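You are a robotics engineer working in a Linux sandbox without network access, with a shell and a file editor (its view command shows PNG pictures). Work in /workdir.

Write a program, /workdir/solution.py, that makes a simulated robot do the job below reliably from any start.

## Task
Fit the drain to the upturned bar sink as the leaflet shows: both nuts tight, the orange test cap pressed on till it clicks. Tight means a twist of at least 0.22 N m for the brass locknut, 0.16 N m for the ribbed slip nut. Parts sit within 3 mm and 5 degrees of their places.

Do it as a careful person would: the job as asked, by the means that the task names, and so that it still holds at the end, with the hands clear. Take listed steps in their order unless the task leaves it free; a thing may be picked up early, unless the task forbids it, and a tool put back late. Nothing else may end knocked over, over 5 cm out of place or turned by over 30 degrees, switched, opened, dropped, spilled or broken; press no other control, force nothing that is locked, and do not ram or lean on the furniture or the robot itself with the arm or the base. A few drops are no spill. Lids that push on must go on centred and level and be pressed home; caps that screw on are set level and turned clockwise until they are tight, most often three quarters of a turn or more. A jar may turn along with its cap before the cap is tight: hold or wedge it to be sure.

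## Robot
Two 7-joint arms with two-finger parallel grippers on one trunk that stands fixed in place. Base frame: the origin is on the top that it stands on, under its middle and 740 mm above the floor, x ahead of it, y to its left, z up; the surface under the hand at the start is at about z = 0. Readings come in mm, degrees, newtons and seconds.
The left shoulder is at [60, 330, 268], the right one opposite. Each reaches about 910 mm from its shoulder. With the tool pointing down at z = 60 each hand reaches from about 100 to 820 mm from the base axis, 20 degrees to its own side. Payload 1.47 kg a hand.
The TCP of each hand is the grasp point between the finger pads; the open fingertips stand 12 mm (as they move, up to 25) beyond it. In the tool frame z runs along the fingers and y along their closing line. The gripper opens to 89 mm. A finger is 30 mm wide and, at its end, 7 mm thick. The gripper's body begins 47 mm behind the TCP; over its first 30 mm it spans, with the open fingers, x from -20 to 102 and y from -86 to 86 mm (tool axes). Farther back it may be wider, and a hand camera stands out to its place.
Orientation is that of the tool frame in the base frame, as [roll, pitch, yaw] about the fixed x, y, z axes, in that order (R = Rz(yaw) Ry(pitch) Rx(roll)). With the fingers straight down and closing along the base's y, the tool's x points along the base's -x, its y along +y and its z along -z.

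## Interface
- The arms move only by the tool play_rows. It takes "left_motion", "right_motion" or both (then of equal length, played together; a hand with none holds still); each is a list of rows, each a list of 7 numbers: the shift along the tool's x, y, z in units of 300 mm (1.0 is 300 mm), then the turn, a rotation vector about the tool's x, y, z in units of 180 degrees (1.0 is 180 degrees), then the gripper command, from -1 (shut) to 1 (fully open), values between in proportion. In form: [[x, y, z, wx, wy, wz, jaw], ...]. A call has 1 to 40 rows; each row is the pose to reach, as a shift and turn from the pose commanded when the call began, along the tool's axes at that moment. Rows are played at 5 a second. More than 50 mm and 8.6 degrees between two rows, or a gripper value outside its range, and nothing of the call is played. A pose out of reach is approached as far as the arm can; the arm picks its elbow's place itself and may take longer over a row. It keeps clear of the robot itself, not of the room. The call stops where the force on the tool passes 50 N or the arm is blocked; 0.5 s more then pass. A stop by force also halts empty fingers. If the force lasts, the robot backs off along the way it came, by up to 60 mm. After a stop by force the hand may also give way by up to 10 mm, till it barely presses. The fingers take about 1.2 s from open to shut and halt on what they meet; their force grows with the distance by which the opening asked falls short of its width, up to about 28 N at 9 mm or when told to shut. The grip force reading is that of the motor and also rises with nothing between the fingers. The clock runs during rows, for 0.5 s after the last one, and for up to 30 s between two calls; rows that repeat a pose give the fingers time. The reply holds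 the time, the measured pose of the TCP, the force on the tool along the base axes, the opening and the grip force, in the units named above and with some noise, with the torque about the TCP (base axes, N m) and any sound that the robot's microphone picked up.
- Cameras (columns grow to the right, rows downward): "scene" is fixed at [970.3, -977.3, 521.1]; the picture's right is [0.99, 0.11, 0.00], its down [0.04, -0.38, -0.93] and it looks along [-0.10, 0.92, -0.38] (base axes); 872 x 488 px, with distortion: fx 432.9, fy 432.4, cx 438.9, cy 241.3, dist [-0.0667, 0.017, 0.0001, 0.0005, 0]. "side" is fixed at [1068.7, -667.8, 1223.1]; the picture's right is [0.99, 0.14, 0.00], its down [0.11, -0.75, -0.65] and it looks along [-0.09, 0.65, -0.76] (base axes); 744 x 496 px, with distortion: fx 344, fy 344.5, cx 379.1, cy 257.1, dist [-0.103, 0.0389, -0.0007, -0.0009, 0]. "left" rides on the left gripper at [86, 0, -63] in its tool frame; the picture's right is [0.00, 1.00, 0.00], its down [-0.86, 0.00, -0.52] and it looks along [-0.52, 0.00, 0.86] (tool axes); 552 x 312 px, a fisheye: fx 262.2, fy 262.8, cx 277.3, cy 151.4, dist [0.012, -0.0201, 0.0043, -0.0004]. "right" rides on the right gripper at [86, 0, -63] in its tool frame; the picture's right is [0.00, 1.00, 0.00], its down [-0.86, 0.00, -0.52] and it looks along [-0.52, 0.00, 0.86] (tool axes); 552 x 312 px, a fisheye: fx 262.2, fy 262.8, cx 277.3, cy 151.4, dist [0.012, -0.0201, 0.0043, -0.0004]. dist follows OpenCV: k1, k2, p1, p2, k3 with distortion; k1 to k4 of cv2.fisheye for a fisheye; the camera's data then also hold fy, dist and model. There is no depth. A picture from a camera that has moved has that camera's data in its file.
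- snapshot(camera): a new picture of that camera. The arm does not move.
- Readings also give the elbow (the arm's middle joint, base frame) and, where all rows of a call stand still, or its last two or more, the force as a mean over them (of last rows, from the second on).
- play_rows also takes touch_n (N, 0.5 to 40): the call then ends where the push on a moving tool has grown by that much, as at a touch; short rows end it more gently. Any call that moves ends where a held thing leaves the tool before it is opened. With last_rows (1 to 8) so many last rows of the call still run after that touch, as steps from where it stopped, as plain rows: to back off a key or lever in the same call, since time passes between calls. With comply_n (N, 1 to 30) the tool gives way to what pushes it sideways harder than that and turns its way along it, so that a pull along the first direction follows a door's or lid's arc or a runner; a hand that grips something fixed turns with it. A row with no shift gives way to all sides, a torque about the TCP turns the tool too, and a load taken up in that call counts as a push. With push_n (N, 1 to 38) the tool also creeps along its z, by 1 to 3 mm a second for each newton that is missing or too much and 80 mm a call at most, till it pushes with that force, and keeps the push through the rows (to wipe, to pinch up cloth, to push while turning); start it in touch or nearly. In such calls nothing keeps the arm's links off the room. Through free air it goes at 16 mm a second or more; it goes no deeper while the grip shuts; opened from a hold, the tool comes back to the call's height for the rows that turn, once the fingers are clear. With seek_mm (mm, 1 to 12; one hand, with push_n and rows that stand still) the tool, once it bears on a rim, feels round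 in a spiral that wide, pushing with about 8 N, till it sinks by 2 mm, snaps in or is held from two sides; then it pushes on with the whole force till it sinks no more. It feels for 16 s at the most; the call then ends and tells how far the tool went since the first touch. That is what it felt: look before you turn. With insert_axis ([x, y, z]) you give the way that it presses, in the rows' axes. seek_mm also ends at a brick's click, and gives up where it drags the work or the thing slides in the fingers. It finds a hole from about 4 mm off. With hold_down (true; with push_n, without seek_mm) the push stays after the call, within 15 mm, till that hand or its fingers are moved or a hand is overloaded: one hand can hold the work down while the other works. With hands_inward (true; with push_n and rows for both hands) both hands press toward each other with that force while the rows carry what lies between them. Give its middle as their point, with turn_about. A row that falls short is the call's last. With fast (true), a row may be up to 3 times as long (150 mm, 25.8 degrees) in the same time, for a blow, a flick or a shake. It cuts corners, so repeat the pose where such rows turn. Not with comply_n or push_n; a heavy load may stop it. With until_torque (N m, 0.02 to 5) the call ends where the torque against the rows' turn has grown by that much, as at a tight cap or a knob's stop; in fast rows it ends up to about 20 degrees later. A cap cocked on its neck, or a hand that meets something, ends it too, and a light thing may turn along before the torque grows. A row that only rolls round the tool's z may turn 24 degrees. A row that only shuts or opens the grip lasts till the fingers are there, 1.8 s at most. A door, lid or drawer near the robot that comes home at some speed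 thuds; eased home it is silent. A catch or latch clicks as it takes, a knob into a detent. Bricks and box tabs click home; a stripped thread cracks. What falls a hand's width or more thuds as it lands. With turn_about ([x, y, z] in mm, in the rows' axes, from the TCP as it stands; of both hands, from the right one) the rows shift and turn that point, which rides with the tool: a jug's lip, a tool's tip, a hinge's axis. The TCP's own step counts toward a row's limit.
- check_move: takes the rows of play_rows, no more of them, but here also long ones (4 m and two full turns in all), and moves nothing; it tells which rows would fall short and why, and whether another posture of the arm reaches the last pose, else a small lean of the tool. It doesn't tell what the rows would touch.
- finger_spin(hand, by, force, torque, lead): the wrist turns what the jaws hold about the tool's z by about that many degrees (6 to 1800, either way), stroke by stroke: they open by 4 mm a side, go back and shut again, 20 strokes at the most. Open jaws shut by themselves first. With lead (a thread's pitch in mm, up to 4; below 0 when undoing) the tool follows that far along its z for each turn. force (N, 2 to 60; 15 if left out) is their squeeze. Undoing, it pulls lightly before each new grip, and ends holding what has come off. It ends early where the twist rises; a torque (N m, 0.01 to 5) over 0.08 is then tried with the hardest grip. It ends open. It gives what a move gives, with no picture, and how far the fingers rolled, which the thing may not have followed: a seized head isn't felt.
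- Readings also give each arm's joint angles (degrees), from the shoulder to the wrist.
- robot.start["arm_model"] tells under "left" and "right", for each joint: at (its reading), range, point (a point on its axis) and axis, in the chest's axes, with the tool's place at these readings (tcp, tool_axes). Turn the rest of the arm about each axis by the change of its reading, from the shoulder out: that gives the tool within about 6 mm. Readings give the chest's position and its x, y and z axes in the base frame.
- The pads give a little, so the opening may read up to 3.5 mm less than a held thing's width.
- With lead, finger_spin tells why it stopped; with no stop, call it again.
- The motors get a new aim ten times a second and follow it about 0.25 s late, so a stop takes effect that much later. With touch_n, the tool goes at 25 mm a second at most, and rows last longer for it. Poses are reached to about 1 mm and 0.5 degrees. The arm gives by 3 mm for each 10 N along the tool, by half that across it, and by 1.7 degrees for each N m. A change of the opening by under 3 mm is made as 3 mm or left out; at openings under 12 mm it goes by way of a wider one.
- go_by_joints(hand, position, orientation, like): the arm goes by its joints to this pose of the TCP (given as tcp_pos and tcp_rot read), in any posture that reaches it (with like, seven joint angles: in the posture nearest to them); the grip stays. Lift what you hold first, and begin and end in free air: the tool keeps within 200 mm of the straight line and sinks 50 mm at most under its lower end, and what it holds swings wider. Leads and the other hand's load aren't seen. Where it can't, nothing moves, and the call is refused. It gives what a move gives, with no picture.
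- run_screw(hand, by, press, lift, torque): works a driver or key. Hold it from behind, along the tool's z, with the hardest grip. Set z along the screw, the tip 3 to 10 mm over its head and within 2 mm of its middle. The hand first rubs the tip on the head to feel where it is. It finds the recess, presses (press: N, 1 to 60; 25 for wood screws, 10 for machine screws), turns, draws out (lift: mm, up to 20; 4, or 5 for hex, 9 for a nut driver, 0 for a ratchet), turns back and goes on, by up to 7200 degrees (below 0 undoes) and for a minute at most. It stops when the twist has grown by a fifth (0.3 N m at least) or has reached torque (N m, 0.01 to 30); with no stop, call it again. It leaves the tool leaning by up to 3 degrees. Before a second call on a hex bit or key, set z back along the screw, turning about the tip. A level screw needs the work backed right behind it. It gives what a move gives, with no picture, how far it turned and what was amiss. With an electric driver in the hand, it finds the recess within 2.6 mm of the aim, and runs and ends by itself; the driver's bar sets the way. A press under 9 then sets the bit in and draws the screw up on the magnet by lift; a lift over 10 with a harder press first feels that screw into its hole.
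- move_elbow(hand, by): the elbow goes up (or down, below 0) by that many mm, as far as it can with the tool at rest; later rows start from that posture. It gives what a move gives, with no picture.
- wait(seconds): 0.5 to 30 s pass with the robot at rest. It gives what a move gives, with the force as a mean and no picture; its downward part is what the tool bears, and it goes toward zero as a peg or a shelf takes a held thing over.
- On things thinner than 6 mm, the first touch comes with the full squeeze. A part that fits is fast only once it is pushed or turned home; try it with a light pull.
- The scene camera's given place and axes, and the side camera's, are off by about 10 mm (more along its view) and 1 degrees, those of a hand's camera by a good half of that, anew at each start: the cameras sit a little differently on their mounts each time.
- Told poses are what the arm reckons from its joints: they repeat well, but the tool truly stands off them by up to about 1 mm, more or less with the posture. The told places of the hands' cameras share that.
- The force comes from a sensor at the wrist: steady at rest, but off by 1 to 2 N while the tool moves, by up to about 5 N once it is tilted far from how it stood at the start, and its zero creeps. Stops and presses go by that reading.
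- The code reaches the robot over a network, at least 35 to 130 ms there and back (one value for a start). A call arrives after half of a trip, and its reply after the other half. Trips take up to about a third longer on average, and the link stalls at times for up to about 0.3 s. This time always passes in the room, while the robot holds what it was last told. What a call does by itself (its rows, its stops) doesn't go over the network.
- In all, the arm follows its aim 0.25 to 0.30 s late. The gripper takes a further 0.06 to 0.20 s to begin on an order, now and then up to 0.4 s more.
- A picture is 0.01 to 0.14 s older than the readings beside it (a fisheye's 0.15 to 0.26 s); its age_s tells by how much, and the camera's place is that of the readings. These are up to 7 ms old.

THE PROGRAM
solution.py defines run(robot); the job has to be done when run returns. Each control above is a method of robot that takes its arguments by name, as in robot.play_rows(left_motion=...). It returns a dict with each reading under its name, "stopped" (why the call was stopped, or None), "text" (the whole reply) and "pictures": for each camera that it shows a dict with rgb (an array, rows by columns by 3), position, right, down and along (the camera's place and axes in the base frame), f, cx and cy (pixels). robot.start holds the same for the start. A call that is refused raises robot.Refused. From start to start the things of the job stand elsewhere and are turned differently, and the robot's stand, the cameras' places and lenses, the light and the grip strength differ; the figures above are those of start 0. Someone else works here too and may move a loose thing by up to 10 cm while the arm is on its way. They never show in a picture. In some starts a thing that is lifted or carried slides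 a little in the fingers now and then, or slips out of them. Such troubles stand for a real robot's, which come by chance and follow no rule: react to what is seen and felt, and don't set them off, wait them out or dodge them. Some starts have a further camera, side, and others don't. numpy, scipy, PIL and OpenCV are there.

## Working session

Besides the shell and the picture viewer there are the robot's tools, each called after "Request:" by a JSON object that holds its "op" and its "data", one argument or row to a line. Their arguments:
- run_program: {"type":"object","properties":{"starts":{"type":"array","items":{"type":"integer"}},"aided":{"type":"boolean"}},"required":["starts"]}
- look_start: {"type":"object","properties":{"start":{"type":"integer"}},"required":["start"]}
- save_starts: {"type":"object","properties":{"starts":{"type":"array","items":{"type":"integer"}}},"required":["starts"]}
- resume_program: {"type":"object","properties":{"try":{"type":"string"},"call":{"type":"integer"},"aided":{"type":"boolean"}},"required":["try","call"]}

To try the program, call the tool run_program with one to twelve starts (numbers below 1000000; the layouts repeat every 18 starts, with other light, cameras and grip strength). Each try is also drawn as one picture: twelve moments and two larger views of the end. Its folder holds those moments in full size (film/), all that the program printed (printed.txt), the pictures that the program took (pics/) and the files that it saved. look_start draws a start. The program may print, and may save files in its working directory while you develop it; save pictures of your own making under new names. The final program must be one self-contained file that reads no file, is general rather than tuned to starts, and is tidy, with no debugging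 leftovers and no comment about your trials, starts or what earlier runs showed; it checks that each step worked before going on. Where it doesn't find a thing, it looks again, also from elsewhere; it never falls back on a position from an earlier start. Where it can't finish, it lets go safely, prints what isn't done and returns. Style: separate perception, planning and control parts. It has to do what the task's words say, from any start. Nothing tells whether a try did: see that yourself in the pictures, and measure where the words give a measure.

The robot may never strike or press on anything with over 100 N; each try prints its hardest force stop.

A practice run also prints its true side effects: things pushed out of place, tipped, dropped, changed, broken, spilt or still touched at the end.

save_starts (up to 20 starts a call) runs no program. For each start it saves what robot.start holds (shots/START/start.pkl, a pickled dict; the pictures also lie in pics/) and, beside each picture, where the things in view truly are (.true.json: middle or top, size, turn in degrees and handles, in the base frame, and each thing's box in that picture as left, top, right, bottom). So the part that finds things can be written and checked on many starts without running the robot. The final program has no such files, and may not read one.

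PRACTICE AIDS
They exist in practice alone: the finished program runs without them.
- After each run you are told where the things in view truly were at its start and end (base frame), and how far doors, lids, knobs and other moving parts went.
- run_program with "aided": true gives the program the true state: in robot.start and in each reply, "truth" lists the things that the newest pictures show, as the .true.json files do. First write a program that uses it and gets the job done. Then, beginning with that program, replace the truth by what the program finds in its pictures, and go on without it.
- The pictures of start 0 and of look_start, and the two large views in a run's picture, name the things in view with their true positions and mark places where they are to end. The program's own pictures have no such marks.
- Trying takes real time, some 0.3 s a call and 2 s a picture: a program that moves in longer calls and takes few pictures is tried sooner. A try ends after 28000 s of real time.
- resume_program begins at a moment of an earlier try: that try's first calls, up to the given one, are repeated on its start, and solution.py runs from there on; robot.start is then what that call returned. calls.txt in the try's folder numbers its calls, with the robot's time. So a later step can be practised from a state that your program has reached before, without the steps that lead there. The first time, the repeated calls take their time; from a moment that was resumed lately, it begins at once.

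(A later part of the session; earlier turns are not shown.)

```bash
cd /workdir; cat src/i_scout.py src/k_job.py
```

```text
class Scout:
    """Takes the hand cameras to where they see things, and keeps the cell up to date."""
    OVERVIEWS = (((400, 0, 0), 90), ((480, -20, 0), 0), ((480, -150, 0), 45), ((480, 100, 0), 30))
    SPIGOT_VIEWS = ((300, 0, 24), (190, -70, 0), (190, 20, 0), (190, 110, 12))
    SEARCH_SPOTS = ((0, 330), (0, -300), (-130, 430), (130, 430), (130, 200), (-130, 220), (130, -200), (-130, -200), (130, 0), (-130, 0))
    SEEN, HELD, ON_STACK = 1.0, 1.0, 1.15  # least scores of a part that is loose, in the hand, on the spigot
    SPIGOT_SEEN, STACK_SEEN, BOARD_SEEN, SINK_SEEN, LEAFLET_SEEN = 0.38, 0.3, 0.5, 0.3, 0.25

    def __init__(self, mover):
        self.mover, self.cell = mover, mover.cell
        self.sink_lost = False

    def view_of(self, arms, target, distance, yaw, lean, freedom=30, opening=0.0):
        arm = self.mover.start(view_options(target, distance, yaw, lean, freedom), arms).arm
        arm.grip(opening)
        return self.mover.look(arm)

    def survey(self):
        """Find sink, leaflet, bench and parts with the right hand, which is free from the start."""
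        cell, right, views = self.cell, self.mover.right, []
        cell.sink = cell.leaflet = cell.bench = None
        for target, yaw in self.OVERVIEWS:
            views.append(self.view_of([right], vec(*target), 640, yaw, 31, 15))
            if len(views) > 1:
                (sink, sink_score), (leaflet, leaflet_score) = find_sink(views, vec(450, 0, 0)), find_leaflet(views)
                if sink_score > self.SINK_SEEN and leaflet_score > self.LEAFLET_SEEN:
                    break
        else:
            raise Setback("the sink and the leaflet were not both found")
        cell.sink, cell.leaflet = sink, leaflet
        close = self.calibrate(right, views)
        cell.leaflet = fit(LEAFLET, find_leaflet(views)[0], views + close, LEVEL_SLACK)
        cell.bench = find_bench(views + close, cell.leaflet)
        self.spot_board(views + close[:1])
        self.spot_parts(views[-1])
        self.spot_parts(close[0])

    def calibrate(self, arm, earlier=()):
        """Find how the camera sits on its hand from views of the bare spigot; returns those views."""
        side, views = -np.sign(arm.kin.shoulder[1]), []
        for distance, yaw, lean in self.SPIGOT_VIEWS:
            views.append(self.view_of([arm], self.cell.sink.centre, distance, side * yaw, lean, 60))
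        mount, sink = calibrate([*earlier, *views], self.cell.sink)
        if agreement(SPIGOT, sink, views) < self.SPIGOT_SEEN:
            raise Setback("the spigot was not found")
        arm.mount, arm.wood, self.cell.sink = mount, views[0].wood, sink
        return views

    def calibrate_left(self):
        self.spot_parts(self.calibrate(self.mover.left)[0])

    def find_sink_again(self, arms):
        cell = self.cell
        views = [self.view_of(arms, at_height(cell.sink.centre, 0), 560, yaw, 24, 180) for yaw in (0, 90)]
        sink, score = find_sink(views, cell.sink.centre)
        if score < self.SINK_SEEN:
            raise Setback("the sink was not found")
        turned = wrap(bearing(sink.axes[:, 0]) - bearing(cell.sink.axes[:, 0]), 90)
        cell.move_sink(Pose(sink.centre, turn(UP, turned) @ cell.sink.axes))
        self.check_stack(self.view_of(arms, cell.sink.centre, 230, 0, 0, 180))

    def spot_board(self, views):
        """Find the board with the pegs, on the sink's left; the one on its right holds the rings."""
        cell = self.cell
        pose, score = find_board(views, cell.sink.centre + cell.bench.axes @ vec(0, 330, 0))
        on_the_left = (pose.centre - cell.sink.centre) @ cell.bench.axes[:, 1] > 0
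        if score > self.BOARD_SEEN and on_the_left and cell.rim(0).distance(pose.centre) > 50:
            cell.board = pose

    def spot_parts(self, view):
        """Note the parts that the view shows among those whose place is not known."""
        wanted = [part for part in PARTS if part not in self.cell.loose and part not in self.cell.fitted]
        self.note_loose([(sighting, part) for part in wanted for sighting in sight_loose(part, view, self.cell)])

    def note_loose(self, found):
        """Take over the clear ones among pairs of sighting and part; each spot holds one part."""
        for sighting, part in sorted(found, key=lambda pair: -pair[0].score):
            free = all(gap_xy(sighting.pose.centre, pose.centre) > 30 for pose in self.cell.loose.values())
            if sighting.score > self.SEEN and free and part not in self.cell.loose:
                self.cell.loose[part] = sighting.pose

    def search(self, part, last_seen):
        """Look for a part where it was last seen, and then all over the sink and the bench."""
        cell = self.cell
        if last_seen is not None and gap_xy(last_seen, cell.sink.centre) < 80:
            self.note_on_stack(self.side_view(part.rest), part, part.rest)
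        spots = [at_height(cell.sink.centre, 0) + cell.bench.axes @ vec(x, y, 0) for x, y in self.SEARCH_SPOTS]
        if last_seen is not None:
            spots = [at_height(last_seen, 0)] + sorted(spots, key=lambda spot: gap_xy(spot, last_seen))
        for spot in spots:
            if part not in cell.loose and part not in cell.fitted:
                with suppress(NoWay):
                    self.search_view(part, self.view_of(self.mover.arms, spot, 400, 0, 24, 180))
        if part not in cell.loose and part not in cell.fitted:
            raise Setback(f"the {part.name} was not found")

    def search_view(self, part, view):
        self.spot_board([view])
        self.spot_parts(view)
        if part not in self.cell.loose:
            found = sight_loose(part, view, self.cell, any_way=True) + sight_on_sink(part, view, self.cell)
            self.note_loose([(sighting, part) for sighting in found])

    def look_closer(self, arm, part, views):
        """Add a view of a loose part, and correct its pose. Views from before it was moved are dropped."""
        cell, view = self.cell, self.mover.look(arm)
        before = cell.loose.pop(part)
        sighting = sight_again(part, view, before, cell)
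        if sighting.score < self.SEEN:
            self.spot_parts(view)
            raise Setback(f"the {part.name} is no longer where it was")
        views[:] = [*views, view] if gap_xy(sighting.pose.centre, before.centre) < 5 else [view]
        cell.loose[part] = pose = refine(part, sighting.pose, views, cell)
        if any(block.distance(pose.centre) < 60 for block in cell.board_blocks()):
            cell.board = fit(BOARD, cell.board, views, (1, 1, 0.01, 0.01, 0.01, 0.3), [(part.shape, pose)])

    def check_stack(self, view, others=()):
        """Correct the sink's place from a view of the stack."""
        sighting = sight_stack(view, self.cell, others)
        self.sink_lost = sighting.score < self.STACK_SEEN
        if self.sink_lost:
            raise Setback("the sink is no longer where it was")
        self.cell.move_sink(sighting.pose)

    def inspect(self, view, part, height):
        """Note how the part sits on the spigot. What does not look right is looked at again from the side."""
        if not self.note_on_stack(view, part, height):
            self.note_on_stack(self.side_view(height), part, height)
        if part not in self.cell.fitted:
            raise Setback(f"the {part.name} is not seen on the spigot")

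    def side_view(self, height):
        for arm in self.mover.arms:
            self.mover.withdraw(arm)
        return self.view_of(self.mover.arms, at_height(self.cell.sink.centre, height), 240, 0, -20, 180, opening=75.0)

    def note_on_stack(self, view, part, height):
        """Look for the part on the spigot, where it is expected at that height; whether it is found so."""
        cell = self.cell
        cell.centre_on_stack(part, height)
        self.check_stack(view)
        sighting = sight_on_stack(part, view, cell, cell.fitted[part])
        cell.fitted[part] = sighting.pose
        if sighting.score < self.ON_STACK:
            del cell.fitted[part]
        elif cell.rests_well(part) and abs(sighting.pose.centre[2] - height) < 2.8:
            cell.centre_on_stack(part, height)
            return True
        return False


class Job:
    """The steps in the leaflet's order; a step that does not work out is tried again from what is then seen."""
    MOST_SETBACKS = 14
    MISHAPS = (Setback, ValueError, LookupError)  # the last two arise where a picture gives nothing to work with

    def __init__(self, robot):
        readings = dict(robot.start)
        self.cell = Cell()
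        self.mover = Mover(self.cell, Arm(robot, readings, "right"), Arm(robot, readings, "left"))
        self.scout = Scout(self.mover)
        self.fitter = Fitter(self.mover, self.scout)
        self.done = []
        self.snaps_before_cap = 0

    def run(self):
        try:
            self.persist(self.scout.survey)
            self.persist(self.mover.unhook, self.scout.survey)
            self.persist(self.scout.calibrate_left, self.scout.survey)
            for part in PARTS:
                self.persist(lambda: self.fit(part), lambda: self.start_afresh(part))
                self.done.append(part)
                print(f"Fitted: {part.name}.")
        except self.MISHAPS as setback:
            print(f"Stopped: {setback}. Not done: {', '.join(part.name for part in PARTS if part not in self.done)}.")
        self.clear_hands()

    def persist(self, step, start_afresh=None):
        """Try a step until it works out, afresh after every third setback."""
        stale = False
        for attempt in itertools.count():
            try:
                for arm in self.mover.arms if attempt else ():
                    self.mover.withdraw(arm)
                if stale and start_afresh:
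                    start_afresh()
                stale = False
                return step()
            except self.MISHAPS as setback:
                if attempt == self.MOST_SETBACKS:
                    raise
                stale = stale or attempt % 3 == 2
                print(f"Setback: {setback}.")

    def start_afresh(self, part):
        """Empty the hands, put the arms away and forget where the part and the sink were seen."""
        self.clear_hands()
        self.cell.loose.pop(part, None)
        self.scout.sink_lost = True

    def pick_up(self, part):
        """Take the part, if possible in such a way that it can go on the spigot; draw it out first where it is hemmed in."""
        for for_spigot in (True, False):
            with suppress(NoWay):
                return self.fitter.take(part, for_spigot)
        self.fitter.drag_out(part)
        return self.fitter.take(part, for_spigot=False)

    def fetch(self, part):
        fitter = self.fitter
        if fitter.grasp is None:
            self.pick_up(part)
        if not fitter.can_place(fitter.grasp.arm, fitter.grasp.part, fitter.grasp.held):
            fitter.lay_ready()
            fitter.take(part)

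    def fit(self, part):
        cell, fitter = self.cell, self.fitter
        fitter.check_grip()
        if self.scout.sink_lost:
            self.scout.find_sink_again(fitter.free_arms())
        if not (fitter.grasp or part in cell.loose or part in cell.fitted):
            self.scout.search(part, fitter.last_seen.get(part))
        if part not in cell.fitted:
            self.fetch(part)
            self.snaps_before_cap = fitter.snaps()
            fitter.place()
        if part in RINGS and not cell.rests_well(part):
            fitter.tamp(part)
        if not cell.rests_well(part):
            if part not in RINGS:
                cell.loose[part] = cell.fitted.pop(part)
            raise Setback(f"the {part.name} is hung up")
        if part in THREADS and not fitter.screw_down(part):
            raise Setback(f"the {part.name} is not tight on its seat")
        if part is CAP and not fitter.press_cap(self.snaps_before_cap):
            raise Setback("the cap did not snap on")

    def clear_hands(self):
        try:
            if self.fitter.grasp:
                self.fitter.put_back()
            for arm in self.mover.arms:
                self.mover.withdraw(arm)
                if self.cell.unhooked:
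                    self.mover.park(arm)
        except self.MISHAPS as setback:
            print(f"The hands could not be put away: {setback}.")


def run(robot):
    Job(robot).run()
```

```bash
cd /workdir; cat src/j_fitter.py
```

```text
@dataclass
class Grasp:
    part: Part
    arm: Arm
    held: Pose    # the part in the tool frame
    origin: Pose  # the tool when it took the part
    width: float
    failed_yaws: list = field(default_factory=list)


class Fitter:
    """The handwork: taking, placing, screwing down and pressing on."""
    SNUG, MOST_TURNS, HARDEST_PRESS = 0.15, 5.0, 44.0

    def __init__(self, mover, scout):
        self.mover, self.scout, self.cell = mover, scout, mover.cell
        self.grasp = None
        self.failed_grasps, self.placeable, self.last_seen = [], {}, {}
        self.tamp_angles = itertools.cycle((0, 0, 90, 45))

    def take(self, part, for_spigot=True):
        """Pick a part up, as a rule in such a way that it can go on the spigot."""
        cell, views, part = self.cell, [], self.as_it_lies(part)

        def suits(arm, option):
            return not for_spigot or self.can_place(arm, part, cell.loose[part].within(option.poses[-1]))

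        self.last_seen[part] = cell.loose[part].centre
        across = bearing(cell.bench.axes[:, 0]) if self.on_rails(part) else None
        arm = self.go_to_part(part, across, suits)
        for _ in range(6):
            self.scout.look_closer(arm, part, views)
            part = self.as_it_lies(part)
            across = rail_bearing(views[0], cell.loose[part]) - 90 if self.on_rails(part) else None
            option = self.nearby_grasp(arm, part, across, suits)
            if option is None:
                arm, views = self.go_to_part(part, across, suits), []
                continue
            was_near = np.linalg.norm(option.poses[1].centre - arm.tool.centre) < 8
            arm.grip(part.width + PRE_OPEN)
            arm.settle(option.poses[1])
            if was_near:
                return self.close_on(arm, part, option)
        raise Setback(f"the {part.name} is not seen in the same place twice")

    def on_rails(self, part):
        return part in RINGS and abs(part.shape.lowest(self.cell.loose[part]) - RAIL_TOP) < 5

    def lies_flat(self, part):
        return self.cell.loose[part].tilt < 8 and not self.on_rails(part)

    def as_it_lies(self, part):
        """The part with the grip that suits it: flat on a top, the thin friction ring can be had only by its wall."""
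        if part != FRICTION_RING:
            return part
        return FRICTION_RING_BY_WALL if self.lies_flat(part) else FRICTION_RING

    def can_place(self, arm, part, held):
        """Whether the arm could bring the part to the spigot, held like that."""
        if part is WASHER and held.tilt < 180 - WASHER_LEAN:
            return False
        key = arm.name, part, part.offset, round(bearing(held.axis[[0, 2]]) / 6)
        if key not in self.placeable:
            self.placeable[key] = self.mover.planner.least_cost(place_options(self.cell, part, held), [arm]) < np.inf
        return self.placeable[key]

    def go_to_part(self, part, across, suits):
        if self.cell.loose[part].tilt > (120 if part is TAILPIECE else 60):
            raise Setback(f"the {part.name} lies the wrong way up")
        arm = self.mover.start(grasp_options(self.cell, part, across, self.failed_grasps), self.mover.arms, accept=suits).arm
        arm.grip(part.width + PRE_OPEN)
        return arm

    def nearby_grasp(self, arm, part, across, suits):
        """The best grasp that a short straight move leads to, or None."""
        options, tool = grasp_options(self.cell, part, across, self.failed_grasps), arm.tool
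        turns = [np.linalg.norm(turn_between(tool.axes, option.poses[1].axes)) for option in options]
        near = [(option.cost + 0.8 * angle, option) for option, angle in zip(options, turns)
                if angle < 35 and np.linalg.norm(np.cross(option.poses[1].centre - tool.centre, tool.axis)) < 45]
        for _, option in sorted(near, key=lambda pair: pair[0]):
            if self.mover.is_clear(arm, option.poses[1:]) and suits(arm, option):
                return option
        return None

    def close_on(self, arm, part, option):
        """Go down round the part, grip it, lift it and see that it has come along."""
        pose, above, goal = self.cell.loose[part], arm.aim, option.poses[2]
        self.failed_grasps.append(goal)
        if arm.feel(goal.within(option.poses[1]).carried_by(above), step=3.0, force=4.0):
            arm.move(arm.aim.drawn_back(0.5))
            if (goal.centre - arm.tool.centre) @ goal.axis > option.scope + 1.0:
                arm.move(above)
                raise Setback(f"a finger met something beside the {part.name}")
        if part.offset and self.lies_flat(part):
            arm.grip(part.width + 6)
            arm.feel(arm.aim.raised(-4.0), force=2.5)  # a thin ring needs the fingertips right on the top that it lies on
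        held = pose.within(arm.tool)
        arm.grip(0.0)
        if abs(arm.opening - part.width) > (6.0 if part.offset else 3.5):
            arm.grip(part.width + PRE_OPEN)
            arm.move(above)
            raise Setback(f"the fingers did not close on the {part.name}")
        self.failed_grasps.pop()
        if part.offset and self.on_rails(part):
            held = self.take_deeper(arm, part, held)
        self.grasp = Grasp(part, arm, Pose(vec(held.centre[0], -part.offset, held.centre[2]), held.axes), arm.tool, arm.opening)
        del self.cell.loose[part]
        on_stack = gap_xy(pose.centre, self.cell.sink.centre) < 12
        arm.move(arm.aim.raised(max(25, on_stack * (self.cell.stack_top() + 10 - part.shape.lowest(pose)))), step=8.0)
        arm.move(arm.aim.drawn_back(50))
        self.check_held(self.mover.look(arm))

    @staticmethod
    def take_deeper(arm, part, held):
        """Draw a ring that is held by its wall aside till the inner finger clears the rail, and take it lower down."""
        height = arm.tool.centre[2]
        arm.shift(12.0 * arm.tool.axes[:, 1] + 0.5 * UP, step=4.0)
        arm.grip(part.width + 6)
        arm.feel(arm.aim.raised(-6.0))
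        arm.grip(0.0)
        return held.carried_by(arm.tool).raised(height - arm.tool.centre[2]).within(arm.tool)

    def drag_out(self, part):
        """Draw a part away from the bowl's wall with a corner of the shut fingers."""
        plan = self.mover.start(drag_options(self.cell, part), self.mover.arms)
        arm, (above, near, down, away) = plan.arm, plan.option.poses
        arm.grip(0.0)
        arm.settle(near)
        arm.feel(down)
        arm.feel(Pose(at_height(away.centre, arm.aim.centre[2] - 0.4), away.axes), step=3.0, force=10.0)
        pose = self.cell.loose[part]
        self.cell.loose[part] = Pose(pose.centre + DRAG * unit(away.centre - down.centre), pose.axes)
        arm.move(arm.aim.raised(60))

    def check_grip(self):
        """Feel that the part is still between the fingers. One that has gone is looked for below the hand first."""
        grasp = self.grasp
        if grasp and grasp.arm.opening < max(grasp.width - 6, 0.4 * grasp.width):
            self.grasp, self.last_seen[grasp.part] = None, grasp.arm.tool.centre
            raise Setback(f"the {grasp.part.name} is not in the hand")

    def check_held(self, view):
        """See how the part now sits between the fingers."""
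        self.check_grip()
        sighting = sight_held(self.grasp.part, view, self.grasp.held)
        if sighting.score > self.scout.HELD:
            self.grasp.held = sighting.pose

    def lay_ready(self):
        """Lay the held part down again, so placed and turned that it can be taken for the spigot."""
        grasp = self.grasp

        def is_handy(arm, option):
            cell = replace(self.cell, loose={**self.cell.loose, grasp.part: grasp.held.carried_by(option.poses[-1])})
            options = [option for option in grasp_options(cell, grasp.part) if option.cost < 8]
            return self.mover.planner.least_cost(options, self.mover.arms) < 30

        self.set_down(lay_down_options(self.cell, grasp.part, grasp.held, grasp.origin), is_handy)

    def put_back(self):
        """Set the held part down where it was taken."""
        origin = self.grasp.origin
        self.set_down([Option(0.0, [origin.raised(25).drawn_back(70), origin.raised(25), origin])])

    def set_down(self, options, accept=None):
        grasp, arm = self.grasp, self.grasp.arm
        above, near, down = self.mover.start(options, [arm], accept=accept).option.poses
        arm.move(near)
        arm.feel(down.raised(-4))
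        self.cell.loose[grasp.part] = grasp.held.carried_by(arm.tool)
        self.release(arm)
        arm.move(arm.aim.drawn_back(70))

    def release(self, arm):
        arm.grip(self.grasp.part.width + PRE_OPEN)
        self.grasp = None

    def place(self):
        """Lower the held part onto the stack, let it go there and see how it rests."""
        cell, grasp = self.cell, self.grasp
        part, arm = grasp.part, grasp.arm
        self.mover.start(place_options(cell, part, grasp.held, grasp.failed_yaws), [arm])
        target, yaw = self.find_target(self.mover.look(arm)), bearing(arm.tool.axes[:, 1]) + 90
        grasp.failed_yaws.append(yaw)
        for probes in probe_groups(part):
            over, near, down = lowering(cell, part, grasp.held, target, yaw)
            if not self.mover.is_clear(arm, [over, near, down]):
                raise NoWay(f"the {part.name} cannot be lowered as it is held")
            arm.move(over)
            arm.settle(near)
            if self.lower(arm, down.within(near).carried_by(arm.aim), probes):
                break
            arm.move(over)
            self.check_held(self.mover.look(arm))
        else:
            raise Setback(f"the {part.name} did not go on")
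        cell.fitted[part] = grasp.held.carried_by(arm.tool)
        self.last_seen[part] = cell.sink.centre
        self.release(arm)
        back = max(cell.stack_top() + 75 - arm.aim.centre[2], 40)
        self.mover.move_clear(arm, [arm.aim.drawn_back(back), arm.aim.raised(back)])
        self.scout.inspect(self.mover.look(arm), part, part.rest)

    def find_target(self, view):
        """The middle of the stack's top, from a view past the held part."""
        cell, grasp = self.cell, self.grasp
        self.check_held(view)
        hiding = [(grasp.part.shape, grasp.held.carried_by(view.tool))]
        self.scout.check_stack(view, hiding)
        if TAILPIECE not in cell.fitted:
            return cell.sink.centre
        hiding += [(shape, pose) for shape, pose in cell.stack() if shape is not TAILPIECE.shape]
        tube = fit(TAILPIECE.shape, cell.fitted[TAILPIECE], [view], (1.5, 1.5, 0.1, 1, 1, 0.1), hiding)
        return tube.place(vec(0, 0, TAILPIECE.shape.high))

    def lower(self, arm, goal, probes):
        """Feel the part down; where it bears on a rim, try again a little to the side."""
        part, held = self.grasp.part, self.grasp.held
        for offset in probes:
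            aside = Pose(goal.centre + turn(UP, bearing(goal.axes[:, 1]) + 90) @ offset, goal.axes)
            arm.move(Pose(at_height(aside.centre, arm.aim.centre[2]), goal.axes))
            arm.feel(aside)
            if held.carried_by(arm.tool).centre[2] < part.release[1]:
                return True
            arm.move(arm.aim.raised(3.0))
        return False

    def tamp(self, part):
        """Push a ring that is hung up on the spigot down with the fingertips."""
        plan = self.mover.start(tamp_options(self.cell, part, next(self.tamp_angles)), self.mover.arms)
        arm, (above, near, *stages) = plan.arm, plan.option.poses
        arm.grip(TAMPS[0][0])
        arm.settle(near)
        aim = arm.aim
        for (opening, _), down in zip(TAMPS, stages):
            arm.grip(opening)
            arm.feel(down.within(near).carried_by(aim), step=2.5, force=8.0)
            arm.move(arm.aim.raised(2.0))
        arm.move(above)
        arm.grip(75.0)
        self.scout.inspect(self.mover.look(arm), part, part.rest)

    def screw_down(self, part):
        """Turn a nut that rests on its thread stroke by stroke until it is tight; whether it is then seen on its seat."""
        thread, nut = THREADS[part], at_height(self.cell.sink.centre, self.cell.fitted[part].centre[2])
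        plan = self.mover.start(wrench_options(part, Pose(nut, self.cell.fitted[part].axes)), self.mover.arms)
        arm, (far, near, first), stroke = plan.arm, plan.option.poses[:3], plan.option.scope
        arm.grip(part.width + 11)
        self.scout.check_stack(self.mover.look(arm))
        nut = at_height(self.cell.sink.centre, nut[2])
        wrench = Wrench(arm, part, nut, bearing(first.axes[:, 1]) + 90)
        arm.settle(wrench.pose().drawn_back(55))
        if not wrench.engage():
            arm.move(near)
            raise Setback(f"the fingers did not get round the {part.name}")
        if nut[2] < part.rest - 4:
            wrench.set_on_thread()
        tight = False
        while not tight and wrench.turned < 360 * self.MOST_TURNS:
            wrench.grip()
            tight = wrench.turn_to(stroke, until=self.SNUG) and wrench.tighten(stroke + STROKE_RESERVE)
            wrench.let_go()
            self.cell.fitted[part] = Pose(wrench.nut, turn(UP, wrench.yaw - wrench.angle + 22.5))
            wrench.go_back()
        arm.move(wrench.pose().drawn_back(55))
        view = self.mover.look(arm)
        arm.move(far)
        self.scout.inspect(view, part, part.seat)
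        return tight and self.cell.is_seated(part)

    def press_cap(self, snaps_before):
        """Press the cap home with the shut fingertips, harder and harder until it is heard to snap."""
        top = self.cell.fitted[CAP].place(vec(0, 0, CAP.shape.high))
        plan = self.mover.start(press_options(top), self.mover.arms)
        arm, (high, near, deep) = plan.arm, plan.option.poses
        arm.grip(0.0)
        arm.settle(near)
        idle = arm.force[2]
        arm.feel(near.raised(-12))
        for _ in range(14):
            push = arm.force[2] - idle
            if push > self.HARDEST_PRESS or (self.snaps() > snaps_before and push > 15):
                break
            if arm.play([arm.aim.raised(-2.0)] * 2):
                break
        arm.move(high)
        arm.grip(60.0)
        self.scout.inspect(self.mover.look(arm), CAP, CAP.seat)
        return self.cell.is_seated(CAP) and self.snaps() > snaps_before

    def free_arms(self):
        return [arm for arm in self.mover.arms if not self.grasp or arm is not self.grasp.arm]

    def snaps(self):
        return sum(arm.snaps for arm in self.mover.arms)


class Wrench:
    """A hand used as a wrench on a nut. `angle` counts clockwise from where a stroke begins."""
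    LAST_PACE, CREEP = 6.0, 1.5

    def __init__(self, arm, part, nut, yaw):
        self.arm, self.part, self.thread = arm, part, THREADS[part]
        self.nut, self.yaw, self.angle, self.turned = nut, yaw, 0.0, 0.0
        self.idle = 0.0

    def pose(self, angle=0.0, sunk=0.0):
        return wrench_pose(self.part, self.nut - sunk * UP, self.yaw - angle)

    def engage(self):
        self.arm.feel(self.pose(), step=3.0, force=5.0)
        return np.linalg.norm(self.arm.tool.centre - self.pose().centre) < 4

    def grip(self):
        self.idle = self.arm.twist_about(self.nut)
        self.arm.grip(0.0)
        if abs(self.arm.opening - self.part.width) > 5:
            self.let_go()
            raise Setback(f"the fingers did not close on the {self.part.name}")

    def let_go(self):
        self.arm.grip(self.part.width + 11)

    def set_on_thread(self):
        """Lift a nut that has dropped past its thread and set it on the start; one that is on the thread stays."""
        self.grip()
        height = self.arm.tool.centre[2]
        self.arm.feel(self.pose().raised(self.part.rest + 3 - self.nut[2]))
        self.arm.feel(self.pose())
        self.nut = self.nut + UP * (self.arm.tool.centre[2] - height)
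        self.let_go()
        self.arm.move(self.pose())

    def sinking(self, degrees):
        return min(self.thread.pitch * degrees / 360, self.nut[2] - self.part.seat)

    def turn_to(self, end, until):
        """Turn the nut on, following its thread; whether the twist rose by `until` before the end."""
        start = self.angle
        nearly_home = self.nut[2] - self.sinking(end - start) < self.part.seat + 1.5
        angles = np.linspace(start, end, int((end - start) / (self.LAST_PACE if nearly_home else self.thread.pace)) + 2)[1:]
        stopped = self.arm.play([self.pose(angle, self.sinking(angle - start)) for angle in angles], until_torque=until)
        self.advance(wrap(self.yaw - 90 - bearing(self.arm.tool.axes[:, 1]) - (start + end) / 2) + (start + end) / 2 if stopped else end)
        return stopped is not None

    def advance(self, angle):
        self.nut = self.nut - UP * self.sinking(angle - self.angle)
        self.turned, self.angle = self.turned + angle - self.angle, angle

    def twist(self):
        return self.arm.twist_about(self.nut) - self.idle

    def tighten(self, end):
        """Creep on, leaning on the nut so that the sink stays put; whether the twist wanted was reached and kept."""
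        firm_steps = 0
        while self.angle < end - self.CREEP:
            self.arm.play([self.pose(self.angle + self.CREEP, 2.5)])
            self.advance(self.angle + self.CREEP)
            twist = self.twist()
            if twist > self.thread.enough:
                self.arm.rest()
                twist = min(twist, self.twist())
            firm_steps += twist > self.thread.enough
            if twist > self.thread.twist or firm_steps == 4:
                return True
        return False

    def go_back(self):
        """Turn the open hand back to the stroke's start, or to the first of the nut's flats after it."""
        start = self.angle % 45 if self.part.shape.flats else 0.0
        angles = np.linspace(self.angle, start, int((self.angle - start) / (1.25 * self.thread.pace)) + 2)
        if self.arm.play([self.pose(angle) for angle in angles]):
            raise Setback(f"the open hand caught on the {self.part.name}")
        self.angle = start
```

```bash
cd /workdir; cat dev/trace.py; cat dev/mk.sh; cat dev/sum.py; cat dev/res.py; cat dev/v.py; cat dev/t1.py; ls runs/037_start92 | head -20; ls runs | tail -5
```

```text
# ---- development tracing (not part of the final file)
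import pickle,time,builtins,traceback,sys
np.set_printoptions(precision=1,suppress=True,linewidth=250)
NAMES={GASKET:'rubber gasket',FRICTION_RING:'friction ring',LOCKNUT:'brass locknut',WASHER:'tailpiece washer',TAILPIECE:'flanged tailpiece',SLIP_NUT:'ribbed slip nut',CAP:'test cap'}
CALLS=open('calls.pkl','wb'); LOG=open('log.txt','w',buffering=1); _print=print
class Spy:
    def __init__(s,robot): s.r=robot; s.Refused=robot.Refused; s.start=robot.start; s.last=dict(robot.start); s.n=0; s.calls=0; s.T={t['name']:t for t in robot.start.get('truth',[])}; s.job=None
    def __getattr__(s,name):
        def f(**k):
            s.calls+=1
            try: r=getattr(s.r,name)(**k)
            except s.Refused as e: log('   REFUSED',name,str(e)[:300]); raise
            s.last.update(r); s.T.update({t['name']:t for t in r.get('truth',[]) or []})
            pickle.dump((s.calls,name,k,{a:b for a,b in r.items() if a not in('pictures','truth')}),CALLS); CALLS.flush()
            if name=='snapshot':
                s.n+=1; cam=k['camera']; a=getattr(s.job.mover,cam,None); tag='/'.join(x.name for x in traceback.extract_stack()[-6:-3])
                pickle.dump({'pic':r['pictures'][cam],'tag':tag[-28:],'mount':a and a.mount,'state':dump_state(s.job),'read':{a:b for a,b in s.last.items() if a!='pictures'}},open(f'p_{s.n:03d}_{cam}.pkl','wb'))
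            else:
                ex=[l[:150] for l in r['text'].split('\n') if not l.startswith(('left_','right_','chest','time','taken')) and 'joints allow' not in l and 'so far' not in l and 'as much as was asked' not in l and 'amount asked' not in l]
                if r.get('stopped') and 'touch_n' not in k and 'until_torque' not in k: log('   stopped',name,r['stopped'])
                if ex:
                    log('   text',name,ex)
                    if any('leant' in e or 'struck' in e for e in ex): _print('CONTACT',s.calls,ex)
            return r
        return f
def dump_state(j):
    c=j.cell; P=lambda p:p and (p.centre,p.axes); g=j.fitter.grasp
    return dict(bench=P(c.bench),leaflet=P(c.leaflet),sink=P(c.sink),board=P(c.board),loose={PARTS.index(k):P(v) for k,v in c.loose.items()},fitted={PARTS.index(k):P(v) for k,v in c.fitted.items()},grasp=g and (PARTS.index(g.part),P(g.held)))
def log(*a): _print('#%d p%d %.0fs'%(SPY.calls,SPY.n,SPY.last.get('time',0)),*a,file=LOG)
def print(*a):
    log('>>',*a)
    if not str(a[0]).startswith('Fitted'): _print('#%d'%SPY.calls,*a)
def show(x):
    if isinstance(x,Pose): return '%s t%.1f y%.0f'%(x.centre,x.tilt,bearing(x.axes[:,0]))
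    if isinstance(x,Sighting): return '%s s=%.2f'%(show(x.pose),x.score)
    if isinstance(x,Plan): return '%s c%.0f/%.0f q%s %s'%(x.arm.name,x.cost,x.option.cost,x.posture.round().astype(int),show(x.option.poses[-1]))
    if isinstance(x,Option): return 'opt c%.0f %s'%(x.cost,show(x.poses[-1]))
    if isinstance(x,(Part,Arm)): return x.name
    if isinstance(x,(tuple,list)): return '('+', '.join(show(y) for y in x[:3])+')'
    if isinstance(x,(float,np.floating)): return '%.2f'%x
    if isinstance(x,(View,Cell)): return ''
    return str(x)
def true(part,r=None):
    t=SPY.T.get(NAMES.get(part,part)); return '| err %s t%s y%s'%(r.pose.centre-vec(*t['centre'])-(70*UP if 'sink' in t['name'] else 0),t['tilt'],t['yaw']) if t else ''
def hook(owner,name,after=None):
    f=owner[name] if isinstance(owner,dict) else getattr(owner,name)
    def g(*a,**k):
        t=time.process_time(); r=f(*a,**k); t=time.process_time()-t
        log(name,after(r,*a) if after else show(r),'[%.0fs]'%t if t>3 else ''); return r
    owner.__setitem__(name,g) if isinstance(owner,dict) else setattr(owner,name,g)
def st(a): return '%s %s F%s w%.1f'%(a.name,a.tool.centre,a.force,a.opening)
G=globals()
for n in ('find_sink','find_leaflet','find_bench','calibrate','rail_bearing','find_board','leaflet_shift'): hook(G,n)
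hook(G,'sight_stack',lambda r,*a:show(r)+true('upturned bar sink',r))
hook(G,'sight_again',lambda r,p,*a:p.name+' '+show(r)+true(p,r)); hook(G,'sight_on_stack',lambda r,p,*a:p.name+' '+show(r)+true(p,r))
hook(G,'sight_held',lambda r,p,v,h:'%s from %s ax%.1f to %s ax%.1f'%(p.name,h.centre,57*h.axis[0],show(r),57*r.pose.axis[0])+(' | err %s t%s'%(r.pose.centre-v.tool.local(vec(*SPY.T[NAMES[p]]['centre'])),SPY.T[NAMES[p]]['tilt']) if NAMES[p] in SPY.T else ''))
hook(Mover,'pinch_leaflet',lambda r,m,s:st(m.right)); hook(Mover,'slide_leaflet',lambda r,m,s:st(m.right)); hook(Mover,'start'); hook(Mover,'park',lambda r,m,a,*k:'%s %s'%(r,a.name)); hook(Fitter,'nearby_grasp')
hook(G,'sight_on_sink',lambda r,p,*a:show(sorted(r,key=lambda s:-s.score))); hook(Scout,'note_loose',lambda r,s,*a:' '.join('%s%s%.0f'%(p.name[-4:],q.centre.round().astype(int),q.tilt) for p,q in s.cell.loose.items()))
hook(Scout,'look_closer',lambda r,s,a,p,v:show(s.cell.loose[p]))
hook(Arm,'feel',lambda r,a,g,*k:'%s %s short %.1f'%(r,st(a),np.linalg.norm(g.centre-a.tool.centre)))
hook(Wrench,'grip',lambda r,w:st(w.arm)+' idle %.2f'%w.idle)
hook(Wrench,'advance',lambda r,w,a:'%.0f turned %.0f z%.1f tw %.2f F%s'%(a,w.turned,w.nut[2],w.arm.twist_about(w.nut)-w.idle,w.arm.force))
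hook(Fitter,'press_cap'); hook(Fitter,'drag_out'); hook(Wrench,'set_on_thread',lambda r,w:show(w.nut[2])); hook(Fitter,'screw_down'); hook(Fitter,'tamp'); hook(Fitter,'lower'); hook(Wrench,'twist'); hook(Wrench,'tighten')
def run(robot):
    global SPY
    SPY=Spy(robot); job=SPY.job=Job(SPY); t=time.time()
    try: job.run()
    finally: _print('done %d/7, %d pictures, cpu %.0fs, wall %.0fs'%(len(job.done),SPY.n,time.process_time(),time.time()-t))
#!/bin/bash
cat src/[a-y]_*.py "$@" > solution.py
# compact summary of logs: sum.py 026 [027 ...]
import sys,glob,re,os
for d in [d for a in sys.argv[1:] for d in sorted(glob.glob('/workdir/runs/'+a+'*'))]:
    print('==',os.path.basename(d)); probes=0; tw=[]; notes=[]; low={}
    for l in open(d+'/log.txt'):
        l=l.strip(); w=l.split(); head=' '.join(w[:2]); k=w[3]
        if k=='start': probes=0
        if k=='feel': probes+=1
        if k=='lower' and (probes>1 or w[4]!='True'): notes.append('%s:probes%d'%(w[1],probes))
        if k=='tamp': notes.append(w[1]+':tamp')
        if k=='twist': tw.append(w[4])
        if k=='advance': turned=w[6]
        if k=='tighten': notes.append('T%s(%s)%s'%(turned,' '.join(x.replace('0.','.') for x in tw[-7:]),'' if w[4]=='True' else 'no')); tw=[]
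        if k in('text','stopped','REFUSED') and 'snap' not in l or k=='>>' and 'Fitted' not in l: print('  ',l[:220])
        m=re.search(r's=([\d.]+)',l)
        if m: low[k]=min(low.get(k,9),float(m[1]))
        m=re.search(r'err \[([^\]]*)\]',l)
        if m:
            e=[float(x) for x in m[1].split()]
            if max(abs(e[0]),abs(e[1]))>1.9 or abs(e[2])>2.2: print('  ',re.sub(r' +',' ',l)[:170])
        m=re.search(r'\[(\d+)s\]',l)
        if m and int(m[1])>12: notes.append('%s:%s cpu%s'%(w[1],k,m[1]))
    print('  ',' '.join(notes),'| min',' '.join('%s %.2f'%(k[6:],v) for k,v in low.items()),'| end',' '.join(w[:3]))
# res.py RUN PIC body.py : solution.py that restores the job's state as it was at picture PIC; prints the call to resume at
import sys,glob,pickle,re,base64
run,n,body=sys.argv[1],int(sys.argv[2]),sys.argv[3]
fs=sorted(glob.glob(f'/workdir/runs/{run}/p_*.pkl'))[:n]; mounts={}
for f in fs:
    d=pickle.load(open(f,'rb')); mounts[f.split('_')[-1][:-4]]=d['mount']
keep={k:d['read'][k] for k in ('arm_model','chest position','chest axes')}
calls=[l.split()[0] for l in open(f'/workdir/runs/{run}/calls.txt') if 'snapshot' in l]
src=''.join(open(f).read() for f in sorted(glob.glob('/workdir/src/[a-y]_*.py')))+open('/workdir/dev/trace.py').read()
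src+='\nSAVED=pickle.loads(__import__("base64").b64decode(%r))\n'%base64.b64encode(pickle.dumps((keep,mounts,d['state'],d['read'].get('truth',[]))))+'''
def restore(robot):
    keep,mounts,s,truth=SAVED; robot.start.update(keep); global SPY
    SPY=Spy(robot); SPY.T={**{t['name']:t for t in truth},**SPY.T}; job=SPY.job=Job(SPY); c=job.cell; P=lambda p:p and Pose(*p)
    c.bench,c.leaflet,c.sink,c.board=(P(s[k]) for k in ('bench','leaflet','sink','board')); c.loose={PARTS[k]:P(p) for k,p in s['loose'].items()}; c.fitted={PARTS[k]:P(p) for k,p in s['fitted'].items()}
    c.unhooked=True; c.rail_passed=job.mover.left.kin.clearance(job.mover.left.posture[None],[c.rail(300.0)])[0]>20
    for a in job.mover.arms: a.mount=mounts.get(a.name)
    a=getattr(job.mover,%r)
    if s['grasp']: p=PARTS[s['grasp'][0]]; job.fitter.grasp=Grasp(p,a,P(s['grasp'][1]),a.tool,a.opening); a.asked_opening=0.0
    return job,a
def tr(p):
    t=SPY.T[NAMES.get(p,p)]; return '%%s t%%s y%%s'%%(t['centre'],t['tilt'],t['yaw'])
def run(robot): go(*restore(robot))
'''%fs[-1].split('_')[-1][:-4]+open(body).read()
open('/workdir/solution.py','w').write(src); print('call',calls[n-1])
exec(open('/workdir/dev/lib.py').read())
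NAMES={GASKET:'rubber gasket',FRICTION_RING:'friction ring',LOCKNUT:'brass locknut',WASHER:'tailpiece washer',TAILPIECE:'flanged tailpiece',SLIP_NUT:'ribbed slip nut',CAP:'test cap'}
WOOD={}
def pic(run,i):
    f=glob.glob(f'/workdir/runs/{run if "_" in run else run+"*"}/p_{int(i):03d}_*.pkl')[0]; v=load(f); d=pickle.load(open(f,'rb'))
    if d.get('mount') is not None: v.remount(d['mount'])
    s=d['state']; P=lambda p:p and Pose(*p); c=Cell(P(s['bench']),P(s['leaflet']),P(s['sink']),P(s.get('board')),{PARTS[k]:P(p) for k,p in s['loose'].items()},{PARTS[k]:P(p) for k,p in s['fitted'].items()})
    g=sorted(glob.glob(f.rsplit('/',1)[0]+'/p_*'+f[-9:]))
    if d.get('mount') is not None: v.wood=WOOD.setdefault(g[0],None) if WOOD.get(g[0]) is not None else WOOD.__setitem__(g[0],load(g[2*('right' in f)]).wood) or WOOD[g[0]]
    v.cell=c; v.held=s['grasp'] and (PARTS[s['grasp'][0]],P(s['grasp'][1])); v.mount=d.get('mount'); return v
def tpose(v,part):
    t=v.truth[NAMES[part]]; return Pose(vec(*t['centre']),turn(UP,t['yaw'])@turn((t['tilt'],0,0)))
class Dummy:
    class Refused(Exception): pass
def job_at(run,i):
    v=pic(run,i); r=Dummy(); r.start=v.read; j=Job(r); c=j.cell; c.__dict__.update(v.cell.__dict__); c.unhooked=True
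    c.rail_passed=j.mover.left.kin.clearance(j.mover.left.posture[None],[c.rail(300.0)])[0]>20; return j,v
def go(job,a):
    c=job.cell; m=job.mover; a.asked_opening=47.0; job.fitter.grasp=None
    a.move(a.aim.drawn_back(20))
    r=a.call('move_elbow',hand='left',by=-25); log('elbow',a.posture,r['left_elbow'])
    m.withdraw(a); m.park(a)
    for target,d,yaw,lean in (((0,200,458),380,0,-45),((0,200,458),330,-50,-40),((0,250,458),300,-20,-10),((0,330,458),400,-30,-50)):
        try: job.scout.view_of([m.right],c.bench.place(vec(*target)-vec(700,655,0)),d,yaw,lean,30)
        except Setback as e: log('no',e)
calls.txt
film.png
log.txt
p_001_right.pkl
p_002_right.pkl
p_003_right.pkl
p_004_right.pkl
p_005_right.pkl
p_006_right.pkl
p_007_left.pkl
p_008_left.pkl
p_009_left.pkl
p_010_left.pkl
p_011_right.pkl
p_012_right.pkl
p_013_right.pkl
p_014_right.pkl
p_015_right.pkl
p_016_right.pkl
p_017_right.pkl
037_start96
037_start97
038_start92
039_start95
040_start95
```

```bash
cd /workdir; cat dev/lib.py; grep -n "advance\|twist\|tighten\|grip\|screw\|sight_on_stack" runs/037_start92/log.txt | tail -75 | cut -c1-150
```

```text
import sys,pickle,glob,json,time
sys.path.insert(0,'/workdir/dev')
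for f in sorted(glob.glob('/workdir/src/[a-y]_*.py')): exec(compile(open(f).read(),f,'exec'))
from cam import start,truth
np.set_printoptions(precision=2,suppress=True,linewidth=200)
def rpy(r): return Rotation.from_euler('xyz', r, degrees=True).as_matrix()
def load(f,hand=None):
    d=pickle.load(open(f,'rb')); r=d['read']; hand=hand or f.split('_')[-1][:-4]
    other='left' if hand=='right' else 'right'
    v=View(d['pic'],Pose(vec(*r[hand+'_tcp_pos']),rpy(r[hand+'_tcp_rot'])),r[hand+'_width'],Kinematics(r,other).blocks(vec(*r[other+'_joint angles']),0) if 'arm_model' in r else ())
    v.tag=d.get('tag'); v.read=r
    v.truth={t['name']:t for t in r.get('truth',[])}
    return v
def draw(view,items,size=150,scale=3,at=None,text=None):
    c=view.project(items[0][1].centre if at is None else at).round().astype(int); h=size//2
    im=cv2.copyMakeBorder(view.image.astype(np.uint8),400,400,400,400,0)[c[1]+400-h:c[1]+400+h,c[0]+400-h:c[0]+400+h]
    im=cv2.resize(im,None,fx=scale,fy=scale,interpolation=cv2.INTER_CUBIC)
    for k,(sh,po) in enumerate(items):
        o=Outline(sh,po,view,[it for j,it in enumerate(items) if j!=k])
        for p,ou in zip(o.pixels,o.outer):
            q=(p-c+h+0.5)*scale-0.5; cv2.circle(im,tuple(int(round(x*4)) for x in q),4,(0,255,0) if ou else (0,255,255),-1,cv2.LINE_AA,2)
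    im=im[::-1,::-1].copy()
    if text: cv2.putText(im,text,(3,12),0,0.42,(255,255,0),1)
    return im
def sheet(ims,cols,out='/workdir/pics/m.png'):
    ims=list(ims)
    while len(ims)%cols: ims.append(ims[0]*0)
    cv2.imwrite(out,np.vstack([np.hstack(ims[i:i+cols]) for i in range(0,len(ims),cols)])[...,::-1])
def fit_profile(make,vals,items,its=5,others=()):
    """items: list of (pose,views,slack); fits profile values jointly with the poses"""
    vals=np.array(vals,float); items=[list(i) for i in items]
    for it in range(its):
        sh=make(*vals); rows=[];rhs=[];W=[]; n=len(vals); N=n+6*len(items); P=np.zeros(N); P[:n]=0.3
        for k,I in enumerate(items):
            I[0]=fit(sh,I[0],I[1],I[2],others,reaches=(2,1.5)); P[n+6*k:n+6*k+6]=np.array(I[2],float)**-2
            for v in I[1]:
                o=Outline(sh,I[0],v,others)
                if len(o.points)<9: continue
                off,w=o.nearest_edges(2 if it<2 else 1.5); J=np.zeros((len(off),N))
                r=np.hypot(o.points[:,0],o.points[:,1]); 
                rr=r.copy()
                if sh.flats: rr=np.minimum(r,sh.radius)
                d=np.abs(rr[:,None]-sh.profile[:,0])*100+np.abs(o.points[:,2,None]-sh.profile[:,1]); vi=d.argmin(1); onv=d.min(1)<0.01
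                for a in range(n):
                    dp=(make(*(vals+0.05*np.eye(n)[a])).profile-sh.profile)[vi]; dp[~onv,1]=0
                    q=o.points+np.column_stack([o.points[:,:2]/r[:,None]*dp[:,:1],dp[:,1]])
                    J[:,a]=np.sum((v.project(I[0].place(q))-o.pixels)*o.normals,1)/0.05
                for a in range(6): J[:,n+6*k+a]=np.sum((v.project(I[0].nudged(0.05*np.eye(6)[a]).place(o.points))-o.pixels)*o.normals,1)/0.05
                rows.append(J);rhs.append(off);W.append(w/(1+(off/0.7)**2)**2)
        J=np.vstack(rows);y=np.concatenate(rhs);w=np.concatenate(W)
        x=np.linalg.solve(J.T*w@J+np.diag(P),J.T@(w*y)); vals+=x[:n]
        for k,I in enumerate(items): I[0]=I[0].nudged(x[n+6*k:n+6*k+6])
    return vals,[I[0] for I in items]
305:#518 p55 772s twist 0.23 
306:#519 p55 773s advance 103 turned 103 z146.7 tw 0.22 F[ 0.  -1.8  5.6] 
307:#519 p55 773s twist 0.22 
308:#520 p55 774s advance 105 turned 105 z146.7 tw 0.23 F[ 0.2 -1.8  5.4] 
309:#520 p55 774s twist 0.23 
310:#521 p55 775s advance 106 turned 106 z146.7 tw 0.25 F[ 0.5 -2.1  5. ] 
311:#521 p55 775s twist 0.25 
312:#522 p55 776s twist 0.19 
313:#523 p55 777s advance 108 turned 108 z146.7 tw 0.26 F[-0.2 -2.1  5.3] 
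314:#523 p55 777s twist 0.26 
315:#524 p55 778s twist 0.21 
316:#525 p55 779s advance 109 turned 109 z146.7 tw 0.24 F[-0.1 -1.4  5.8] 
317:#525 p55 779s twist 0.24 
318:#526 p55 780s advance 111 turned 111 z146.7 tw 0.27 F[-0.3 -2.   5. ] 
319:#526 p55 780s twist 0.27 
320:#527 p55 781s twist 0.20 
321:#528 p55 782s advance 112 turned 112 z146.7 tw 0.27 F[-0.6 -2.   5.8] 
322:#528 p55 782s twist 0.27 
323:#529 p55 783s twist 0.23 
324:#530 p55 784s advance 114 turned 114 z146.7 tw 0.26 F[ 0.  -1.7  5.1] 
325:#530 p55 784s twist 0.26 
326:#531 p55 785s twist 0.22 
327:#532 p55 786s advance 115 turned 115 z146.7 tw 0.24 F[-0.1 -2.   4.8] 
328:#532 p55 786s twist 0.24 
329:#533 p55 786s advance 117 turned 117 z146.6 tw 0.32 F[-0.4 -2.   5.7] 
330:#533 p55 786s twist 0.32 
331:#534 p55 788s twist 0.25 
332:#535 p55 788s advance 118 turned 118 z146.6 tw 0.28 F[-0.3 -2.2  5.5] 
333:#535 p55 788s twist 0.28 
334:#536 p55 790s twist 0.29 
335:#537 p55 790s advance 120 turned 120 z146.6 tw 0.31 F[ 0.3 -1.7  4.9] 
336:#537 p55 790s twist 0.31 
337:#538 p55 792s twist 0.28 
338:#539 p55 792s advance 121 turned 121 z146.6 tw 0.28 F[-0.3 -1.7  5.3] 
339:#539 p55 792s twist 0.28 
340:#540 p55 794s twist 0.25 
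341:#541 p55 794s advance 123 turned 123 z146.6 tw 0.27 F[-0.9 -2.2  5.7] 
342:#541 p55 794s twist 0.27 
343:#542 p55 796s twist 0.22 
344:#543 p55 796s advance 124 turned 124 z146.6 tw 0.30 F[-3.3 -1.3  6.6] 
345:#543 p55 796s twist 0.30 
346:#544 p55 798s twist 0.28 
347:#544 p55 798s tighten True 
349:#550 p56 808s sight_on_stack slip nut [490.3 125.  146.4] t0.5 y-42 s=1.56| err [0.3 1.  0.4] t0 y-20.0 
352:#559 p57 818s sight_on_stack slip nut [490.9 124.6 146.1] t1.2 y-42 s=1.58| err [0.9 0.6 0.1] t0 y-20.0 
353:#559 p57 818s screw_down False [5s]
358:#573 p58 838s grip left [497.6 130.8 157.8] F[ 1.1 -0.9  0.9] w50.8 idle -0.08 
359:#574 p58 842s advance 80 turned 80 z145.7 tw 0.29 F[ 2.9 -1.5  0.5] 
360:#575 p58 843s advance 82 turned 82 z145.7 tw 0.38 F[ 1.4 -0.8  5.2] 
361:#575 p58 843s twist 0.38 
362:#576 p58 844s twist 0.38 
363:#576 p58 844s tighten True 
365:#582 p59 853s sight_on_stack slip nut [490.5 125.2 146. ] t0.5 y-19 s=1.60| err [ 0.5  1.2 -0. ] t0 y-102.0 
368:#592 p60 864s sight_on_stack slip nut [491.  125.  145.8] t0.8 y-19 s=1.54| err [ 1.   1.  -0.2] t0 y-102.0 
369:#592 p60 864s screw_down False [4s]
374:#605 p61 884s grip left [497.9 131.7 157.4] F[ 1.  -0.6  1.1] w50.5 idle -0.11 
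375:#606 p61 887s advance 65 turned 65 z145.4 tw 0.24 F[ 2.7 -1.3  0.3] 
376:#607 p61 888s advance 67 turned 67 z145.4 tw 0.28 F[ 1.8 -3.   4.5] 
377:#607 p61 888s twist 0.28 
378:#608 p61 889s twist 0.28 
379:#609 p61 890s advance 68 turned 68 z145.4 tw 0.29 F[ 1.9 -3.4  4.5] 
380:#609 p61 890s twist 0.29 
381:#610 p61 891s twist 0.28 
382:#611 p61 892s advance 70 turned 70 z145.4 tw 0.28 F[ 2.3 -3.1  4.5] 
383:#611 p61 892s twist 0.28 
384:#612 p61 893s twist 0.29 
385:#613 p61 894s advance 71 turned 71 z145.3 tw 0.27 F[ 2.4 -2.9  4.6] 
386:#613 p61 894s twist 0.27 
387:#614 p61 895s twist 0.27 
388:#614 p61 895s tighten True 
390:#620 p62 904s sight_on_stack slip nut [490.3 125.7 145.2] t0.7 y-9 s=1.62| err [0.3 0.7 0.2] t0 y-173.0 
393:#630 p63 914s sight_on_stack slip nut [490.6 125.5 142.3] t1.0 y-9 s=1.39| err [ 0.6  0.5 -2.7] t0 y-173.0 
394:#630 p63 914s screw_down True [4s]
411:#663 p68 965s sight_on_stack test cap [490.1 125.  213.3] t0.2 y105 s=1.58| err [0.1 0.  0.3] t0 y-77.0 
417:#681 p69 994s sight_on_stack test cap [489.3 124.3 211.7] t0.1 y105 s=1.58| err [-0.7 -0.7 -0.3] t0 y-77.0 
```

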